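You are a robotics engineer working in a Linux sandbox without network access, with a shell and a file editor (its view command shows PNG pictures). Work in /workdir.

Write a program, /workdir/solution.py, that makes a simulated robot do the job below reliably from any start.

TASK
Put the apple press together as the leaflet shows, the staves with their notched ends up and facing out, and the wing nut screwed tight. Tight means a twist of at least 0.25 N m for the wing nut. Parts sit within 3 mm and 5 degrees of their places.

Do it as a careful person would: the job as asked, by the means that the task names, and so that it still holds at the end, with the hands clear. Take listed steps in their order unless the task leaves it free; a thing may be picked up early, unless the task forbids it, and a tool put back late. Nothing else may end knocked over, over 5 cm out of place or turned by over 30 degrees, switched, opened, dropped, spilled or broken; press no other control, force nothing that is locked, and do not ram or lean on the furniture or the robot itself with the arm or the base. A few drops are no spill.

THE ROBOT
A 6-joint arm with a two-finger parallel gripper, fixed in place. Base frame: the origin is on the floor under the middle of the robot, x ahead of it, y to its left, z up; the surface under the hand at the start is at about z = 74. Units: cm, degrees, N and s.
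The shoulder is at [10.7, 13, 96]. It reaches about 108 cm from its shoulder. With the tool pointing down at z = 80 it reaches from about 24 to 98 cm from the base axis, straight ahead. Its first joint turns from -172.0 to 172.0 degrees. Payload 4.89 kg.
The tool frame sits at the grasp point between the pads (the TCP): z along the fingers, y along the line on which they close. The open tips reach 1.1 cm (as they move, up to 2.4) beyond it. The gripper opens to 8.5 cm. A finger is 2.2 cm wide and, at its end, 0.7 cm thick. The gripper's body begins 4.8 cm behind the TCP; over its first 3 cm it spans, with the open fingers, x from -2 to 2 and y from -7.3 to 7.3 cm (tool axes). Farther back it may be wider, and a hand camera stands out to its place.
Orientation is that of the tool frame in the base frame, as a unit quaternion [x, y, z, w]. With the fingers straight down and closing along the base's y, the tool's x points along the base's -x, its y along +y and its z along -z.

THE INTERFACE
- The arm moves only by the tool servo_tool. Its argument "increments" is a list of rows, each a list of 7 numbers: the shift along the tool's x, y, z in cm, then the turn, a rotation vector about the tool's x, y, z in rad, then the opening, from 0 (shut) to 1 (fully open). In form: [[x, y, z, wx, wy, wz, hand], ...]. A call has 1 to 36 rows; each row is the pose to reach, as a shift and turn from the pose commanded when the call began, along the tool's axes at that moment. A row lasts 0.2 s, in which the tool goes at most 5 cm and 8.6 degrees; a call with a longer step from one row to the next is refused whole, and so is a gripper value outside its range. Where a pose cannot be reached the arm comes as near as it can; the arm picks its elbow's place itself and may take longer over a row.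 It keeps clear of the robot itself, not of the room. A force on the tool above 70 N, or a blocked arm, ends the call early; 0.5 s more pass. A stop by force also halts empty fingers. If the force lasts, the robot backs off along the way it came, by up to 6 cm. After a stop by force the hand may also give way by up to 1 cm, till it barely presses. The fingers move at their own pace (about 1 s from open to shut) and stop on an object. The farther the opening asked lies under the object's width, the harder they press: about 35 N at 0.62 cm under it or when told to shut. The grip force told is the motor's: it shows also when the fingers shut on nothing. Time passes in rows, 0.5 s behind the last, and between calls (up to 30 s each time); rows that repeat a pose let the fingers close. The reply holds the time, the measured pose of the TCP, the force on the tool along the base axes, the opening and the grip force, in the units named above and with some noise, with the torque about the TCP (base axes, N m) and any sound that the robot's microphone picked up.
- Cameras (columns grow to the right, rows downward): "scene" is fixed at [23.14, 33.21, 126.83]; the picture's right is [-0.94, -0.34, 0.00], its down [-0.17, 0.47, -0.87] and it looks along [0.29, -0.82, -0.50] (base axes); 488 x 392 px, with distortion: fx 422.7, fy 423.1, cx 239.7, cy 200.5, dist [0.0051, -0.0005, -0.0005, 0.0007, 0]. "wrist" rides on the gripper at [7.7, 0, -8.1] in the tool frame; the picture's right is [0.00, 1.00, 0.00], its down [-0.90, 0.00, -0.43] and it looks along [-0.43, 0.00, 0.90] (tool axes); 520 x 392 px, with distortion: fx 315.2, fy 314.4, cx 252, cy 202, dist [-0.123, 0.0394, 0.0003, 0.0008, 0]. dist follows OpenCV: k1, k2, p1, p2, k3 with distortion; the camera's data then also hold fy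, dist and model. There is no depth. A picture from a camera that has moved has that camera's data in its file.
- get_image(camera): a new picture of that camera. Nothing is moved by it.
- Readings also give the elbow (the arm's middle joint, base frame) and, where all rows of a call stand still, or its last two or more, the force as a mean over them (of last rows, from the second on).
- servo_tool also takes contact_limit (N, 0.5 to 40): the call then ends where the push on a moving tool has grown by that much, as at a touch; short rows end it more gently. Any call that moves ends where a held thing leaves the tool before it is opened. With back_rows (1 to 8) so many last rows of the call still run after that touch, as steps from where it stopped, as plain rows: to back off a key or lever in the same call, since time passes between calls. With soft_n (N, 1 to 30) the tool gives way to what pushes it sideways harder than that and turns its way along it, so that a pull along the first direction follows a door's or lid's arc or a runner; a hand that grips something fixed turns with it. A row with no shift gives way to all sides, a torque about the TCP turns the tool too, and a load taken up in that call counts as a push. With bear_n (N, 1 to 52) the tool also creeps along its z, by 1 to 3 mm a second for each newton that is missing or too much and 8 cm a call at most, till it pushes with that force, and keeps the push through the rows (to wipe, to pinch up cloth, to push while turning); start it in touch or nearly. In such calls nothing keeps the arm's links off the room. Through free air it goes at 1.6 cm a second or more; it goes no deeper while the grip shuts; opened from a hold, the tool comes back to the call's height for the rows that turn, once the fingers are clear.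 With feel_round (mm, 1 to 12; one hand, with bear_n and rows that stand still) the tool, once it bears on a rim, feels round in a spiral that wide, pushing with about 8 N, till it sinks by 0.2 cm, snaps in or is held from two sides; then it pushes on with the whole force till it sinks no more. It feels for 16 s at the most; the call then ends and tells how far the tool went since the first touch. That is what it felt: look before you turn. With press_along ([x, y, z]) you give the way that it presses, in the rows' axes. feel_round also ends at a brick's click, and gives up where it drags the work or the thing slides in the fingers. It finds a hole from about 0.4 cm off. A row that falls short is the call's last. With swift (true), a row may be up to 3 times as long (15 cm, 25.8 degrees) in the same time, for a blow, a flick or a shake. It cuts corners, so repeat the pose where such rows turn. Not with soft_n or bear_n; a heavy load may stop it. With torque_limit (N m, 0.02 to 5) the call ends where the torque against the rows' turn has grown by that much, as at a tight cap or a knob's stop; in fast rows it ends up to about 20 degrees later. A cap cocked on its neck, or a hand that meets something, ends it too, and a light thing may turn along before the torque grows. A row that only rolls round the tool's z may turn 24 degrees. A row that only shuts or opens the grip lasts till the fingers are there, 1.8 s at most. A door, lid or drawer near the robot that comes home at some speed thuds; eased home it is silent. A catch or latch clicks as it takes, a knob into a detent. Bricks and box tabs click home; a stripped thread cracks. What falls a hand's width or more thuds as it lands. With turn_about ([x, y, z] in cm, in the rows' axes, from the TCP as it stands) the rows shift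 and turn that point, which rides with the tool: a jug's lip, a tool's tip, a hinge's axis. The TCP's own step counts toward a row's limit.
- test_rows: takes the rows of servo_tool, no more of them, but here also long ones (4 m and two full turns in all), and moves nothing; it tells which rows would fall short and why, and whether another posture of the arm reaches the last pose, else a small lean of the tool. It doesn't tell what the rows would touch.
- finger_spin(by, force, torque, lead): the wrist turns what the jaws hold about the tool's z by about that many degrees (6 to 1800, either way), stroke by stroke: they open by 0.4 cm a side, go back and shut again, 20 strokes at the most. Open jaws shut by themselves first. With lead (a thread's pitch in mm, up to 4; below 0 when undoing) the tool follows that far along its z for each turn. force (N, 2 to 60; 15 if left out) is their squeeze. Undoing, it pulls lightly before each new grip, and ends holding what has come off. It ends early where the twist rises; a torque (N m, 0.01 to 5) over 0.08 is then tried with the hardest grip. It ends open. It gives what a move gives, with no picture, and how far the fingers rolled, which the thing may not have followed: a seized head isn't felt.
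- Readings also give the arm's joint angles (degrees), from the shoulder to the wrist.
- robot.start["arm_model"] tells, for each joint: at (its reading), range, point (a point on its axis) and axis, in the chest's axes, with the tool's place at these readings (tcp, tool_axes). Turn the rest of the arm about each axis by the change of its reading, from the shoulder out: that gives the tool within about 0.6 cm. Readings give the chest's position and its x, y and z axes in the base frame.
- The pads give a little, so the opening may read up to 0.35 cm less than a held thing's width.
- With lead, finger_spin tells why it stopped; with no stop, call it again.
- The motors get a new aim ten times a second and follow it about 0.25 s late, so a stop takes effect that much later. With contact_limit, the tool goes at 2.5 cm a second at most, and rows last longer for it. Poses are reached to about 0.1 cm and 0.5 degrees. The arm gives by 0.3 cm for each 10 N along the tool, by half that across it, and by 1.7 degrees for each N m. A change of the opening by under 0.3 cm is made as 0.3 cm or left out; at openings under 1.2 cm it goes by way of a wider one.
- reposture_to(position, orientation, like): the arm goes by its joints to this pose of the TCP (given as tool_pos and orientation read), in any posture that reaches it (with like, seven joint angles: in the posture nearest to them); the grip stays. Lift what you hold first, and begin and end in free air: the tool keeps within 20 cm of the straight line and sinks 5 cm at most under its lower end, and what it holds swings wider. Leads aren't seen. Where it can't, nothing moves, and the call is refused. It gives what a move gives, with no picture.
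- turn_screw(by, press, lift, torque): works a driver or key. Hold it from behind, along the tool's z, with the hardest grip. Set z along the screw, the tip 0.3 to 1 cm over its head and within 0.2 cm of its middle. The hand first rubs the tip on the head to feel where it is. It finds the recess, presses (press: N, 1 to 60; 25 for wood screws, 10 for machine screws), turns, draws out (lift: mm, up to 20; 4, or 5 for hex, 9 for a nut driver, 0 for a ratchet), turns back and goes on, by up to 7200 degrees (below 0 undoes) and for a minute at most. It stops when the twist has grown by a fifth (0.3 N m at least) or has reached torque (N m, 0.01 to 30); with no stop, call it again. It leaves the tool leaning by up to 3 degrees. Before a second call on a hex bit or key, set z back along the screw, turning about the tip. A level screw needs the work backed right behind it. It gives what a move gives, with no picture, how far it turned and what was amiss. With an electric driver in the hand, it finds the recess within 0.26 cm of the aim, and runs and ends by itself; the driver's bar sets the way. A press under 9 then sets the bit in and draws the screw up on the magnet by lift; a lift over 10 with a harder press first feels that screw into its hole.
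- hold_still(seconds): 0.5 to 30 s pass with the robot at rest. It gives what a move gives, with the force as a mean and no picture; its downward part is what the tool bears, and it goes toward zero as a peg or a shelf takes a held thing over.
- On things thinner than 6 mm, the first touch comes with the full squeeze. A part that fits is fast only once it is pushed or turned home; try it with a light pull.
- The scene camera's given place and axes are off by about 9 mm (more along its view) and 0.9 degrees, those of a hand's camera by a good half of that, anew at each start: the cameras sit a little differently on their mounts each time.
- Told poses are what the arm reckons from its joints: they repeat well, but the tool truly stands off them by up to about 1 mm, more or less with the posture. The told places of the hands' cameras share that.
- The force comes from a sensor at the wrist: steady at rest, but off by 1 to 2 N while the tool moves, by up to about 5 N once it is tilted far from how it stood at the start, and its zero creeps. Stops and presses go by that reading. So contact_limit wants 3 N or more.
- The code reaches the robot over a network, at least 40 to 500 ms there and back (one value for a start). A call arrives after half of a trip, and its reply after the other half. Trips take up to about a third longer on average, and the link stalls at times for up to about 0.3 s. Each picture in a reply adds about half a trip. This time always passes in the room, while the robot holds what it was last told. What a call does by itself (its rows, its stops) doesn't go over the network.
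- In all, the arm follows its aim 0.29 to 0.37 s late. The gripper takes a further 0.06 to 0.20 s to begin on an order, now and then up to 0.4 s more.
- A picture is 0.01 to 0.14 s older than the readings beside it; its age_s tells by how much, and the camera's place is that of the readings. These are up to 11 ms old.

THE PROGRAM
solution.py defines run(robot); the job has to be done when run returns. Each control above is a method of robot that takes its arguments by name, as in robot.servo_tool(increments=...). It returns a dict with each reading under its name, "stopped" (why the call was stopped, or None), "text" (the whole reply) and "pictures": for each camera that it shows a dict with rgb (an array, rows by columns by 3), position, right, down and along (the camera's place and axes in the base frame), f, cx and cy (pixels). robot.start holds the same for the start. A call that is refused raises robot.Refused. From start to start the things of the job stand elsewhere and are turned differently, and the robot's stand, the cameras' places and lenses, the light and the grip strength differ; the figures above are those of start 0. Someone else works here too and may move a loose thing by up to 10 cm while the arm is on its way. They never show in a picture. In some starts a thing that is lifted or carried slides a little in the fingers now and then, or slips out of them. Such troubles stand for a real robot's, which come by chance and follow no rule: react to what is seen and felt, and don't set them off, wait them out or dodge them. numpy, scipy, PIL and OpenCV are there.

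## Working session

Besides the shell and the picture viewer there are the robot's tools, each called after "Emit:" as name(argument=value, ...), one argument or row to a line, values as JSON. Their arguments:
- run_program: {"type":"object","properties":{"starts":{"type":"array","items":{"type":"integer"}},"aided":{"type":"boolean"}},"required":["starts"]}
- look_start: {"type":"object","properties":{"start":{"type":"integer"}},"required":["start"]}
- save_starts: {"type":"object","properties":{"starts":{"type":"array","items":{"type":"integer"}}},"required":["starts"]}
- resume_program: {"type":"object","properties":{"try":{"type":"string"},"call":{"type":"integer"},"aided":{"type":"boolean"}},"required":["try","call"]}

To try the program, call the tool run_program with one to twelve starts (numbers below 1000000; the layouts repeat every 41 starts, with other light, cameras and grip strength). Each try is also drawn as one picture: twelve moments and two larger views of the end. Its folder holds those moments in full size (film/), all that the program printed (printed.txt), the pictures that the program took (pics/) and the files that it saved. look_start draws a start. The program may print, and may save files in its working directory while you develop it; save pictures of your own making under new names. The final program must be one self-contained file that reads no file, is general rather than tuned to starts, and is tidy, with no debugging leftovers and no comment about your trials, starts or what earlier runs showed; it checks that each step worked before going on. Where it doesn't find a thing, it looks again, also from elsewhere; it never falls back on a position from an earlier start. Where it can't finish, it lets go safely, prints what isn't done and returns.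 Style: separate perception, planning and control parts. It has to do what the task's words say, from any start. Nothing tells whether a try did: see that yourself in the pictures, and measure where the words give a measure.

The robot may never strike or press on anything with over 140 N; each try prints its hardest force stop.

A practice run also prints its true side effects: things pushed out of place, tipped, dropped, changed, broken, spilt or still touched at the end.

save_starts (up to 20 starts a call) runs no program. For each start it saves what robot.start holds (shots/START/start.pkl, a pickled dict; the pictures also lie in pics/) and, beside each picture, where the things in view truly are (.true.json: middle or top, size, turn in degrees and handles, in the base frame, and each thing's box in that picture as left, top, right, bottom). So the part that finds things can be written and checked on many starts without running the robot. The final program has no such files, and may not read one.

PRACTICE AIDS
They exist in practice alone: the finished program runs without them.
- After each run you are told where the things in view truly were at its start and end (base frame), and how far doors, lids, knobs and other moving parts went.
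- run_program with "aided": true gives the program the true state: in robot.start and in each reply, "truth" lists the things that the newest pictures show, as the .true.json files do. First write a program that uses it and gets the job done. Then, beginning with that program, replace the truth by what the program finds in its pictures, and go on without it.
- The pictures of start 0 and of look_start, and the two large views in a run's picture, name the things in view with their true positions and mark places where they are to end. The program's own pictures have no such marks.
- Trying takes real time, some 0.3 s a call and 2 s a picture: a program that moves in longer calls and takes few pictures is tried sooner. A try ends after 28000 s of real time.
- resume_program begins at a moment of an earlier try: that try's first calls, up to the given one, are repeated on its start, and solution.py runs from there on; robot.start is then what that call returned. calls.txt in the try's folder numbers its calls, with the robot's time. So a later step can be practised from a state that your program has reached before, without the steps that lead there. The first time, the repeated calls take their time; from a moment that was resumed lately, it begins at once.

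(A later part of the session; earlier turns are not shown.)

```bash
cd /workdir; ls dev dev/src; wc -l dev/src/*.py; cat runs/012_start0/printed.txt | head -150
```

```text
dev:
build.py
data.py
geo.py
lib0.py
sheet.py
show.py
src
survey_run.py
t10.py
t11.py
t12.py
t2.py
t3.py
t4.py
t5.py
t6.py
t7.py
t8.py
t9.py
t_base.py
t_dims.py
tab.py
vis.py
x1.py
x2.py
x_common.py

dev/src:
a_geometry.py
b_shapes.py
c_pictures.py
d_find.py
e_plan.py
f_arm.py
g_job.py
  236 dev/src/a_geometry.py
  170 dev/src/b_shapes.py
  256 dev/src/c_pictures.py
  162 dev/src/d_find.py
  379 dev/src/e_plan.py
   56 dev/src/f_arm.py
  188 dev/src/g_job.py
 1447 total
base 0.9362541608931871
['base', 'leaflet', 'stave holder', 'follower', 'block', 'hoop', 'strainer', 'collar', 'wing nut', 'stave', 'stave', 'stave', 'stave', 'stave', 'stave', 'stave', 'stave']
strainer [ 63.44 -44.15  75.15] cost 2.0 True lean 142.0
  confirm strainer 1.0 [ 0.08 -0.03  0.   -0.    0.   -0.21]
   approach 83.4  [-0.01  0.03  0.03  0.07 -0.09  0.  ] [-2.9, -1.9, 0.8] [0.11, -0.31, -0.21] 4.84 0.1
  confirm strainer 0.03 [-0.21 -0.06 -0.    0.    0.    4.87]
setback moved
strainer [ 63.33 -52.34  75.15] cost 2.0 True lean 142.0
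setback no way to the strainer
strainer [ 63.33 -52.34  75.15] cost 2.0 True lean 142.0
setback no way to the strainer
strainer [ 63.33 -52.34  75.15] cost 2.0 True lean 142.0
setback no way to the strainer
strainer [ 63.33 -52.34  75.15] cost 2.0 True lean 142.0
setback no way to the strainer
strainer [ 63.33 -52.34  75.15] cost 2.0 True lean 142.0
setback no way to the strainer
stave [ 64.98 -33.85  79.5 ] cost 0.5 True lean 140.0
setback no way to the stave
stave [ 64.98 -33.85  79.5 ] cost 0.5 True lean 140.0
setback no way to the stave
stave [ 64.98 -33.85  79.5 ] cost 0.5 True lean 140.0
setback no way to the stave
stave [ 64.98 -33.85  79.5 ] cost 0.5 True lean 140.0
setback no way to the stave
stave [ 64.98 -33.85  79.5 ] cost 0.5 True lean 140.0
setback no way to the stave
stave [ 64.98 -33.85  79.5 ] cost 0.5 True lean 140.0
setback no way to the stave
stave [ 64.98 -33.85  79.5 ] cost 0.5 True lean 140.0
setback no way to the stave
stave [ 64.98 -33.85  79.5 ] cost 0.5 True lean 140.0
setback no way to the stave
stave [ 64.98 -33.85  79.5 ] cost 0.5 True lean 140.0
setback no way to the stave
stave [ 64.98 -33.85  79.5 ] cost 0.5 True lean 140.0
setback no way to the stave
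stave [ 64.98 -33.85  79.5 ] cost 0.5 True lean 140.0
setback no way to the stave
stave [ 64.98 -33.85  79.5 ] cost 0.5 True lean 140.0
setback no way to the stave
stave [ 64.98 -33.85  79.5 ] cost 0.5 True lean 140.0
setback no way to the stave
stave [ 64.98 -33.85  79.5 ] cost 0.5 True lean 140.0
setback no way to the stave
stave [ 64.98 -33.85  79.5 ] cost 0.5 True lean 140.0
setback no way to the stave
stave [ 64.98 -33.85  79.5 ] cost 0.5 True lean 140.0
setback no way to the stave
stave [ 64.98 -33.85  79.5 ] cost 0.5 True lean 140.0
setback no way to the stave
stave [ 64.98 -33.85  79.5 ] cost 0.5 True lean 140.0
setback no way to the stave
stave [ 64.98 -33.85  79.5 ] cost 0.5 True lean 140.0
setback no way to the stave
stave [ 64.98 -33.85  79.5 ] cost 0.5 True lean 140.0
setback no way to the stave
stave [ 64.98 -33.85  79.5 ] cost 0.5 True lean 140.0
setback no way to the stave
stave [ 64.98 -33.85  79.5 ] cost 0.5 True lean 140.0
setback no way to the stave
stave [ 64.98 -33.85  79.5 ] cost 0.5 True lean 140.0
setback no way to the stave
stave [ 64.98 -33.85  79.5 ] cost 0.5 True lean 140.0
setback no way to the stave
stave [ 64.98 -33.85  79.5 ] cost 0.5 True lean 140.0
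setback no way to the stave
stave [ 64.98 -33.85  79.5 ] cost 0.5 True lean 140.0
setback no way to the stave
stave [ 64.98 -33.85  79.5 ] cost 0.5 True lean 140.0
setback no way to the stave
stave [ 64.98 -33.85  79.5 ] cost 0.5 True lean 140.0
setback no way to the stave
stave [ 64.98 -33.85  79.5 ] cost 0.5 True lean 140.0
setback no way to the stave
stave [ 64.98 -33.85  79.5 ] cost 0.5 True lean 140.0
setback no way to the stave
stave [ 64.98 -33.85  79.5 ] cost 0.5 True lean 140.0
setback no way to the stave
stave [ 64.98 -33.85  79.5 ] cost 0.5 True lean 140.0
setback no way to the stave
stave [ 64.98 -33.85  79.5 ] cost 0.5 True lean 140.0
setback no way to the stave
stave [ 64.98 -33.85  79.5 ] cost 0.5 True lean 140.0
setback no way to the stave
stave [ 64.98 -33.85  79.5 ] cost 0.5 True lean 140.0
setback no way to the stave
stave [ 64.98 -33.85  79.5 ] cost 0.5 True lean 140.0
setback no way to the stave
stave [ 64.98 -33.85  79.5 ] cost 0.5 True lean 140.0
setback no way to the stave
stave [ 64.98 -33.85  79.5 ] cost 0.5 True lean 140.0
setback no way to the stave
stave [ 64.98 -33.85  79.5 ] cost 0.5 True lean 140.0
setback no way to the stave
stave [ 64.98 -33.85  79.5 ] cost 0.5 True lean 140.0
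setback no way to the stave
stave [ 64.98 -33.85  79.5 ] cost 0.5 True lean 140.0
setback no way to the stave
stave [ 64.98 -33.85  79.5 ] cost 0.5 True lean 140.0
setback no way to the stave
stave [ 64.98 -33.85  79.5 ] cost 0.5 True lean 140.0
setback no way to the stave
stave [ 64.98 -33.85  79.5 ] cost 0.5 True lean 140.0
setback no way to the stave
stave [ 64.98 -33.85  79.5 ] cost 0.5 True lean 140.0
setback no way to the stave
stave [ 64.98 -33.85  79.5 ] cost 0.5 True lean 140.0
setback no way to the stave
stave [ 64.98 -33.85  79.5 ] cost 0.5 True lean 140.0
setback no way to the stave
stave [ 64.98 -33.85  79.5 ] cost 0.5 True lean 140.0
setback no way to the stave
hoop [ 36.59 -83.08  74.86] cost 0.0 True lean 168.0
  confirm hoop 0.72 [ 0.11 -0.01  0.   -0.    0.    0.6 ]
   approach 330.4  [0.09 0.02 0.01 0.07 0.3  0.05] [-0.8, 0.3, -0.1] [-0.02, -0.13, 0.02] 3.75 0.0
  confirm hoop 0.76 [ 0.03  0.02  0.   -0.    0.    0.36]
   approach 333.5 stopped in row 4: the force on the tool changed by as much a [0. 0. 0. 0. 0. 0.] [0.4, 0.4, 0.3] [-0.07, 0.05, 0.0] 3.75 0.0
  confirm hoop 0.71 [ 0.03  0.01  0.   -0.   -0.    0.18]
   shut 336.1  [0.   0.03 0.15 0.   0.   0.  ] [-1.0, 1.0, 3.4] [-0.05, -0.09, 0.02] 0.0 28.3
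   lifted 337.7  [-0.02  0.08  0.    0.    0.    0.  ] [-0.5, 0.1, -0.3] [-0.03, -0.07, 0.0] 0.0 27.7
  held lift 0.1 [-0.18  0.06 -0.1   0.37  0.07 -0.5 ]
  held above 0.05 [-0.03  0.13  0.04  0.72  0.13  0.08]
  base 0.9089197232595606 [ 0.04 -0.05 -0.   -0.    0.    0.01]
   near 348.3  [-0.05  0.06  0.01  0.27 -0.25  0.17] [-1.2, -0.5, 0.7] [0.04, -0.16, -0.02] 0.0 28.4
  F [-1.03 -0.53  0.59]
  F [-1.1  -0.7   0.66] short [-0.04 -0.   -0.5   0.19 -0.34  0.16]
   down 357.8  [-0.04 -0.    0.    0.19 -0.34  0.16] [-1.1, -0.8, 0.7] [0.08, -0.16, -0.03] 0.0 28.2
  held down 0.11 [ 0.   -0.05 -0.22 -0.01 -0.03  0.  ]
follower [ 65.7  -74.87  78.55] cost 1.2 True lean 152.0
  confirm follower 0.96 [0.1  0.04 0.   0.   0.   0.21]
   approach 375.0  [-0.03  0.09 -0.    0.    0.04 -0.01] [0.2, 1.3, 0.7] [-0.09, 0.03, -0.02] 5.4 0.1
  confirm follower 0.9 [ 0.02  0.02  0.    0.    0.   -0.57]
   approach 378.1  [ 0.01  0.08 -0.02 -0.    0.07  0.05] [0.1, 1.2, 0.7] [-0.06, 0.01, -0.01] 5.4 0.0
  confirm follower 0.74 [ 0.01 -0.01 -0.    0.   -0.   -3.  ]
   shut 380.5  [ 0.02  0.08  0.01 -0.    0.07  0.05] [-0.2, 1.2, 1.2] [-0.02, 0.0, 0.0] 2.97 34.1
   lifted 382.1  [-0.02  0.09 -0.03 -0.    0.07  0.05] [0.2, 0.9, -0.5] [-0.03, 0.01, -0.03] 2.97 35.1
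  held lift 0.97 [ 0.01 -0.16  0.19 -0.02 -0.06  0.04]
  held above 0.98 [0.   0.01 0.01 0.04 0.   0.01]
  base 0.7943821573233019 [ 0.05 -0.11 -0.    0.    0.   -0.39]
   near 394.7  [-0.09 -0.02  0.01  0.27 -0.08  0.08] [-2.4, -1.2, -0.4] [0.08, -0.31, -0.15] 2.97 35.1
  F [-2.17 -1.08 -0.28]
  F [-1.88 -1.76 -0.27] short [ 0.03 -0.03  7.73  0.2  -0.16  0.06]
   down 402.7  [0.01 0.   0.01 0.   0.   0.  ] [-1.8, -1.6, -0.3] [0.07, -0.25, -0.13] 2.97 34.9
  held down 0.99 [ 0.03 -0.06  0.02 -0.47 -0.2   0.  ]
END missed
```

```bash
cd /workdir/dev; cat src/a_geometry.py src/b_shapes.py
```

```text
"""Puts the apple press together as its leaflet shows.

The parts go on in the leaflet's order: strainer, eight staves, hoop, follower,
pressing block, collar, wing nut.  The file has five parts: geometry and the
shapes of things, perception, planning, control, and the job itself.
Lengths are in cm; poses are 4 x 4 matrices in the robot's base frame.
"""
import functools
import itertools
from collections import namedtuple

import cv2
import numpy as np
from scipy import ndimage
from scipy.spatial import ConvexHull
from scipy.spatial.transform import Rotation

# =============================================================================
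# Geometry
# =============================================================================

TABLE = 74.0
UP = np.array([0.0, 0.0, 1.0])


def unit(v):
    v = np.asarray(v, float)
    return v / np.linalg.norm(v, axis=-1, keepdims=True)


def frame(rotation=np.eye(3), origin=(0, 0, 0)):
    pose = np.eye(4)
    pose[:3, :3], pose[:3, 3] = rotation, origin
    return pose


def shift(x=0.0, y=0.0, z=0.0):
    return frame(origin=(x, y, z))


def turn(axis, degrees):
    return frame(Rotation.from_euler(axis, degrees, degrees=True).as_matrix())


def flat(x, y, heading=0.0, z=TABLE):
    """The pose of something that stands upright."""
    return shift(x, y, z) @ turn("z", heading)


def inverse(pose):
    return frame(pose[:3, :3].T, -pose[:3, :3].T @ pose[:3, 3])


def carry(pose, points):
    return np.asarray(points, float) @ pose[:3, :3].T + pose[:3, 3]


def from_twist(twist):
    """A pose from a shift and a rotation vector."""
    return frame(Rotation.from_rotvec(twist[3:]).as_matrix(), twist[:3])


def to_twist(pose):
    return np.r_[pose[:3, 3], Rotation.from_matrix(pose[:3, :3]).as_rotvec()]


def between(a, b, share):
    return a @ from_twist(to_twist(inverse(a) @ b) * share)


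def gap(a, b):
    """Distance and angle in degrees between two poses."""
    twist = to_twist(inverse(a) @ b)
    return np.linalg.norm(twist[:3]), np.degrees(np.linalg.norm(twist[3:]))


def raised(pose, height):
    return shift(z=height) @ pose


def heading_of(pose):
    return np.degrees(np.arctan2(pose[1, 0], pose[0, 0]))


def lean_of(pose):
    return np.degrees(np.arccos(np.clip(pose[2, 2], -1, 1)))


def wrap(degrees, period=360.0):
    return (degrees + period / 2) % period - period / 2


def circle(radius, z=0.0, count=48, centre=(0, 0)):
    a = np.arange(count) * 2 * np.pi / count
    return np.c_[centre[0] + radius * np.cos(a), centre[1] + radius * np.sin(a), np.full(count, z)]


def grid(*axes):
    return np.stack(np.meshgrid(*axes, indexing="ij"), -1)


def spread(starts, ends, spacing):
    """Points along line segments, and the index of the segment of each."""
    counts = np.maximum(1, np.round(np.linalg.norm(ends - starts, axis=1) / spacing)).astype(int)
    index = np.repeat(np.arange(len(starts)), counts)
    share = (np.arange(len(index)) - np.repeat(np.cumsum(counts) - counts, counts) + 0.5) / counts[index]
    return starts[index] + (ends - starts)[index] * share[:, None], index


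class Solid:
    """A convex body, given by its corners."""

    def __init__(self, points):
        points = np.asarray(points, float)
        hull = ConvexHull(points)
        self.corners = points[hull.vertices]
        self.planes = np.unique(hull.equations.round(6), axis=0)
        face, side = np.nonzero(hull.neighbors > np.arange(len(hull.neighbors))[:, None])
        normals = np.stack([hull.equations[face, :3], hull.equations[hull.neighbors[face, side], :3]], 1)
        real = (normals[:, 0] * normals[:, 1]).sum(1) < 0.9999
        self.normals = normals[real]
        self.starts = points[hull.simplices[face, (side + 1) % 3]][real]
        self.ends = points[hull.simplices[face, (side + 2) % 3]][real]

    def distance(self, points):
        """A lower bound of each point's distance; below zero inside."""
        return (points @ self.planes[:, :3].T + self.planes[:, 3]).max(-1)

    def crossed(self, eye, points, grow=0.0, beyond=False):
        """Whether the sight line to each point (or on past it) meets the body."""
        offset = self.planes[:, :3] @ eye + self.planes[:, 3] - grow
        slope = (points - eye) @ self.planes[:, :3].T
        where = -offset / np.where(np.abs(slope) < 1e-9, 1e-9, slope)
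        enter = np.where(slope < 0, where, 0).max(1)
        leave = np.where(slope >= 0, where, np.inf if beyond else 1).min(1, initial=1e9)
        return enter < np.minimum(leave, 1e9 if beyond else 1)

    def skin(self, spacing):
        """Points all over the surface."""
        points = [self.corners, spread(self.starts, self.ends, 0.7 * spacing)[0]]
        low, high = self.corners.min(0), self.corners.max(0)
        inner = grid(*(np.linspace(a, b, int((b - a) / spacing) + 2) for a, b in zip(low, high))).reshape(-1, 3)
        depth = inner @ self.planes[:, :3].T + self.planes[:, 3]
        near = (depth.max(1) < 1e-6) & (depth.max(1) > -0.7 * spacing)
        return np.concatenate(points + [(inner - depth.max(1)[:, None] * self.planes[depth.argmax(1), :3])[near]])

    def outline(self, eye):
        """The edges of the silhouette, with the outward direction at each."""
        facing = np.einsum("ijk,ik->ij", self.normals, eye - self.starts) > 0
        rim = facing[:, 0] != facing[:, 1]
        return self.starts[rim], self.ends[rim], self.normals[rim].sum(1)


def box(x, y, z):
    return Solid(list(itertools.product(x, y, z)))


class Drum(Solid):
    """An upright cylinder; its bore counts for distances only."""

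    def __init__(self, radius, low, high, bore=-np.inf):
        count = 48 if radius > 3 else 24
        super().__init__(np.r_[circle(radius, low, count), circle(radius, high, count)])
        self.sizes = radius, low, high, bore

    def distance(self, points):
        radius, low, high, bore = self.sizes
        r, z = np.hypot(points[..., 0], points[..., 1]), points[..., 2]
        return np.maximum(np.maximum(r - radius, bore - r), np.maximum(low - z, z - high))


def dark_patch(loop, dark_inside=True, face=1.0):
    """The edges of a level loop (anticlockwise) where a face meets something darker."""
    loop = np.asarray(loop, float)
    ends = np.roll(loop, -1, 0)
    inward = unit(np.cross(UP, ends - loop))
    return loop, ends, inward if dark_inside else -inward, np.tile(UP * face, (len(loop), 1))


class Shape:
    """A thing's form: convex solids of one colour, and dark patches on their faces.

    Where given, only the solids of outlined show as edges, and those of bulk take up its room.
    """

    def __init__(self, name, colour, solids, patches=(), outlined=None, bulk=None):
        self.name, self.colour, self.solids = name, colour, solids
        self.outlined = solids if outlined is None else outlined
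        self.bulk = bulk or solids
        self.patches = [np.concatenate(column) for column in zip(*patches)]
        self.corners = np.concatenate([solid.corners for solid in self.bulk])
        self.middle = (self.corners.min(0) + self.corners.max(0)) / 2
        self.radius = np.linalg.norm(self.corners - self.middle, axis=1).max()

    def distance(self, points):
        return np.min([solid.distance(points) for solid in self.bulk], 0)

    def hides(self, eye, points, grow=0.0):
        hidden = np.zeros(len(points), bool)
        for solid in self.solids:
            hidden |= solid.crossed(eye, points, grow)
        return hidden

    def edges(self, eye, spacing):
        """Points on the edges seen from eye: place, tangent, outward way, and whether of a patch."""
        found = []
        for solid in self.outlined:
            starts, ends, outward = solid.outline(eye)
            points, index = spread(starts, ends, spacing)
            free = np.ones(len(points), bool)
            for other in self.solids:
                if other is not solid:
                    free &= ~other.crossed(eye, points + 0.06 * unit(outward[index]), beyond=True)
            found.append((points[free], (ends - starts)[index][free], outward[index][free],
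                          np.zeros(free.sum(), bool)))
        if self.patches:
            starts, ends, dark, face = self.patches
            points, index = spread(starts, ends, spacing)
            free = (unit(eye - points) * face[index]).sum(1) > 0.25
            free &= ~self.hides(eye, points + 0.03 * face[index], -0.01)
            found.append((points[free], (ends - starts)[index][free], dark[index][free],
                          np.ones(free.sum(), bool)))
        return [np.concatenate(column) for column in zip(*found)]


class Thing:
    """A shape at a pose, and the pictures that show it there."""

    def __init__(self, shape, pose):
        self.shape, self.pose = shape, pose
        self.pictures = []

    @property
    def middle(self):
        return carry(self.pose, self.shape.middle)

# =============================================================================
# Shapes of the things and of the hand
# =============================================================================
# Each part's origin is the middle of its underside.  A stave's notch faces its +x.

RIM_RADIUS, RIM_TOP, PAN_RADIUS, PAN_BOTTOM = 9.48, 4.38, 9.15, 2.27
SPOUT_END, SPOUT_HALF, SPOUT_BOTTOM, SPOUT_TOP = 11.73, 1.08, 2.6, 4.1
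RING_TOP, RING_INNER, RING_OUTER = 4.6, 5.0, 7.255
POCKET_INNER, POCKET_OUTER, POCKET_HALF, BULGE = 5.33, 6.8, 1.94, 0.27
FLOOR, SPINDLE_RADIUS, SPINDLE_TOP = 2.4, 0.6, 19.9
STAVE_HALF, STAVE_INNER, STAVE_OUTER, STAVE_NOTCH, STAVE_TIP = 1.9, 5.37, 6.76, 6.43, 6.13
STAVE_SHOULDER, STAVE_BEVEL, STAVE_HEIGHT = 8.6, 10.5, 11.0
STAVE_MIDDLE = (STAVE_INNER + STAVE_OUTER) / 2
SIEVE_RADIUS, SIEVE_TOP, SIEVE_INNER, SIEVE_OUTER, SIEVE_HOLE = 4.6, 0.38, 2.19, 3.78, 0.263
HUB_RADIUS, HUB_TOP, BORE = 1.2, 2.3, 0.665
HOOP_INNER, HOOP_OUTER, HOOP_HEIGHT, LUG_END, LUG_HALF = 6.52, 6.81, 1.72, 9.55, 0.66
DISC_RADIUS, DISC_TOP, TUBE_RADIUS, TUBE_TOP = 4.93, 1.05, 1.47, 9.1
BLOCK_LONG, BLOCK_WIDE, BLOCK_TOP = 4.37, 2.08, 2.34
COLLAR_RADIUS, COLLAR_TOP = 1.83, 1.18
NUT_RADIUS, NUT_TOP, WING_HALF = 1.18, 2.0, 0.33
WING = [(1.1, 0.36), (2.19, 0.85), (2.78, 2.06), (2.65, 3.12), (2.31, 3.38), (1.73, 3.31), (1.1, 2.05)]
HOLDER_LONG, HOLDER_WIDE, HOLDER_PLATE = 10.6, 4.52, 0.5
RAIL_LONG, RAIL_INNER, RAIL_OUTER, RAIL_TOP = 10.54, 1.2, 4.22, 2.5
LEAFLET_HALF, LEAFLET_RIDGE, LEAFLET_TOP, LEAFLET_DEPTH = 21.07, 15.1, 27.3, 18.4


def arc_section(inner, outer, half, z):
    """A section with a flat inner side and a rounded outer side."""
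    y = np.linspace(-half, half, 7)
    x = outer - BULGE * (y / half) ** 2
    return np.c_[np.r_[inner, x, inner], np.r_[-half, y, half], np.full(9, z)]


def octagon(apothem, z):
    return carry(turn("z", 22.5), circle(apothem / np.cos(np.pi / 8), z, 8))


def make_base():
    """The spout points along +x, in line with the first pocket."""
    pan = Solid(np.r_[circle(PAN_RADIUS, PAN_BOTTOM, 72), circle(RIM_RADIUS, RIM_TOP, 72)])
    spout = box((PAN_RADIUS - 0.2, SPOUT_END), (-SPOUT_HALF, SPOUT_HALF), (SPOUT_BOTTOM, SPOUT_TOP))
    spindle = Drum(SPINDLE_RADIUS, FLOOR, SPINDLE_TOP)
    pocket = arc_section(POCKET_INNER, POCKET_OUTER, POCKET_HALF, RING_TOP)
    patches = [dark_patch(carry(turn("z", 45 * k), pocket)) for k in range(8)]
    patches.append(dark_patch(octagon(RING_OUTER, RING_TOP), dark_inside=False))
    bulk = [Drum(RIM_RADIUS, 0, RING_TOP, RING_INNER), Drum(RIM_RADIUS, 0, FLOOR), spout, spindle]
    shape = Shape("base", "red", [pan, spout, spindle], patches, outlined=[pan, spout], bulk=bulk)
    shape.hides = lambda eye, points, grow=0.0: spindle.crossed(eye, points, grow + 0.15)
    return shape


def make_stave():
    def section(outer, z, half=STAVE_HALF):
        return arc_section(STAVE_INNER, outer, half, z) - [STAVE_MIDDLE, 0, 0]

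    body = Solid(np.r_[section(STAVE_OUTER, 0), section(STAVE_OUTER, STAVE_SHOULDER)])
    head = Solid(np.r_[section(STAVE_NOTCH, STAVE_SHOULDER - 1), section(STAVE_NOTCH, STAVE_BEVEL),
                       section(STAVE_TIP, STAVE_HEIGHT, STAVE_HALF - 0.15)])
    return Shape("stave", "oak", [body, head])


def sieve_holes():
    return np.r_[circle(SIEVE_INNER, SIEVE_TOP, 8), circle(SIEVE_OUTER, SIEVE_TOP, 16)]


def make_strainer():
    patches = [dark_patch(circle(SIEVE_HOLE, SIEVE_TOP, 6, hole) + 0.0) for hole in sieve_holes()]
    patches.append(dark_patch(circle(BORE, HUB_TOP, 24)))
    solids = [Drum(SIEVE_RADIUS, 0, SIEVE_TOP), Drum(HUB_RADIUS, 0, HUB_TOP)]
    return Shape("strainer", "steel", solids, patches, outlined=[])


def make_hoop():
    count = 40
    outer, inner = circle(HOOP_OUTER, 0, count), circle(HOOP_INNER, 0, count)
    solids = []
    for k in range(count):
        foot = np.array([outer[k - 1], outer[k], inner[k - 1], inner[k]])
        solids.append(Solid(np.r_[foot, foot + HOOP_HEIGHT * UP]))
    lugs = [box((side * (HOOP_INNER + 0.1), side * LUG_END), (-LUG_HALF, LUG_HALF), (0, HOOP_HEIGHT)) for side in (1, -1)]
    return Shape("hoop", "iron", solids + lugs, bulk=[Drum(HOOP_OUTER, 0, HOOP_HEIGHT, HOOP_INNER)] + lugs)


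def make_follower():
    solids = [Drum(DISC_RADIUS, 0, DISC_TOP), Drum(TUBE_RADIUS, 0.5, TUBE_TOP)]
    return Shape("follower", "beech", solids, [dark_patch(circle(BORE, TUBE_TOP, 24))])


def make_block():
    solid = box((-BLOCK_LONG, BLOCK_LONG), (-BLOCK_WIDE, BLOCK_WIDE), (0, BLOCK_TOP))
    return Shape("block", "walnut", [solid])


def make_collar():
    return Shape("collar", "brass", [Drum(COLLAR_RADIUS, 0, COLLAR_TOP)])


def make_nut():
    wings = [Solid([(side * x, y, z) for x, z in WING for y in (-WING_HALF, WING_HALF)]) for side in (1, -1)]
    return Shape("wing nut", "red", [Drum(NUT_RADIUS - 0.02, 0, NUT_TOP)] + wings)


def make_holder():
    plate = box((-HOLDER_LONG, HOLDER_LONG), (-HOLDER_WIDE, HOLDER_WIDE), (0, HOLDER_PLATE))
    rails = [box((-RAIL_LONG, RAIL_LONG), (side * RAIL_INNER, side * RAIL_OUTER), (0, RAIL_TOP)) for side in (1, -1)]
    return Shape("stave holder", "pine", [plate] + rails)


def make_leaflet():
    """The origin is the middle of the lower edge; the sheet leans back toward +x."""
    section = [(0, 0), (LEAFLET_RIDGE, LEAFLET_TOP), (LEAFLET_DEPTH, 0)]
    return Shape("leaflet", "paper", [Solid([(x, y, z) for x, z in section for y in (-LEAFLET_HALF, LEAFLET_HALF)])])


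BASE, STAVE, STRAINER, HOOP = make_base(), make_stave(), make_strainer(), make_hoop()
FOLLOWER, BLOCK, COLLAR, NUT = make_follower(), make_block(), make_collar(), make_nut()
LEAFLET = make_leaflet()
HOLDER = make_holder()

WIDEST = 8.5
PAD_GAP, PAD_HALF, PAD_TIP, PAD_RUBBER, PAD_BACK = 4.228, 1.09, 1.055, 0.14, -2.67
CAMERA_MOUNT = shift(7.675, 0, -8.04) @ turn("y", -25.46) @ turn("z", 90)


def tip_reach(opening):
    """How far the fingertips stand beyond the grasp point."""
    return 5.72 * np.sqrt(1 - ((opening / 2 - 0.57) / 5.72) ** 2) - 3.31


@functools.lru_cache(None)
def make_hand(opening):
    """The gripper in the tool's frame; its bulk takes in the body and the camera."""
    h, tip = opening / 2, tip_reach(opening)
    knuckle = np.radians(46.0 * (1 - opening / WIDEST))
    elbow = (3.06 + 3.17 * np.cos(knuckle - 0.12), -8.3 + 3.17 * np.sin(knuckle - 0.12))

    def link(side, a, b, half_x, thick):
        ring = circle(thick, count=8)[:, :2]
        return Solid([(x, side * y, z) for y, z in np.r_[ring + a, ring + b] for x in (-half_x, half_x)])

    pads = [box((-1.1, 1.1), (side * h, side * (h + 0.72)), (tip - 3.75, tip)) for side in (1, -1)]
    rest = []
    for side in (1, -1):
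        rest += [box((-0.8, 0.8), (side * (h + 0.7), side * (h + 1.4)), (tip - 4.5, tip - 0.8)),
                 link(side, (h + 0.75, tip - 4.45), (h + 2.55, tip - 5.1), 1.35, 0.62),
                 link(side, (h + 2.55, tip - 5.1), elbow, 1.2, 0.7),
                 link(side, (3.06, -8.3), elbow, 1.2, 0.7),
                 link(side, (1.32, -7.7), (h + 0.75, tip - 4.45), 1.95, 0.6)]
    rest.append(box((-2, 2), (-4.3, 4.3), (-9.6, -6.5)))
    behind = [Drum(3.9, -15, -9.5), box((-5.4, -3), (-1.5, 1.5), (-12.8, -8.2)), box((3, 8), (-1.3, 1.3), (-13, -10.3)),
              Solid(carry(shift(8.2, 0, -10.3) @ turn("y", -25.5), box(*[(-1.5, 1.5)] * 3).corners))]
    return Shape("hand", "iron", pads + rest, bulk=pads + rest + behind)



def make_pad_marks():
    """Sharp edges on the two open pads: the tip, the far side, and two of the bright flank."""
    edges = []
    for side in (1, -1):
        inner, flank = side * PAD_GAP, side * (PAD_GAP + PAD_RUBBER)
        near, far = PAD_TIP - 3.5, PAD_TIP - 0.7
        edges += [((-0.6, inner, PAD_TIP), (0.6, inner, PAD_TIP), (0, 0, -1), (0, -side, 0)),
                  ((-PAD_HALF, inner, near), (-PAD_HALF, inner, far), (1, 0, 0), (0, -side, 0)),
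                  ((PAD_HALF, flank, near), (PAD_HALF, flank, far), (0, -side, 0), (1, 0, 0)),
                  ((PAD_HALF, flank + side * 0.1, PAD_BACK), (PAD_HALF, flank + side * 0.55, PAD_BACK),
                   (0, 0, -1), (1, 0, 0))]
    return Shape("pads", "iron", [box((-1, 1), (-1, 1), (-30, -29))], [np.array(edges, float).swapaxes(0, 1)], outlined=[])


PAD_MARKS = make_pad_marks()
```

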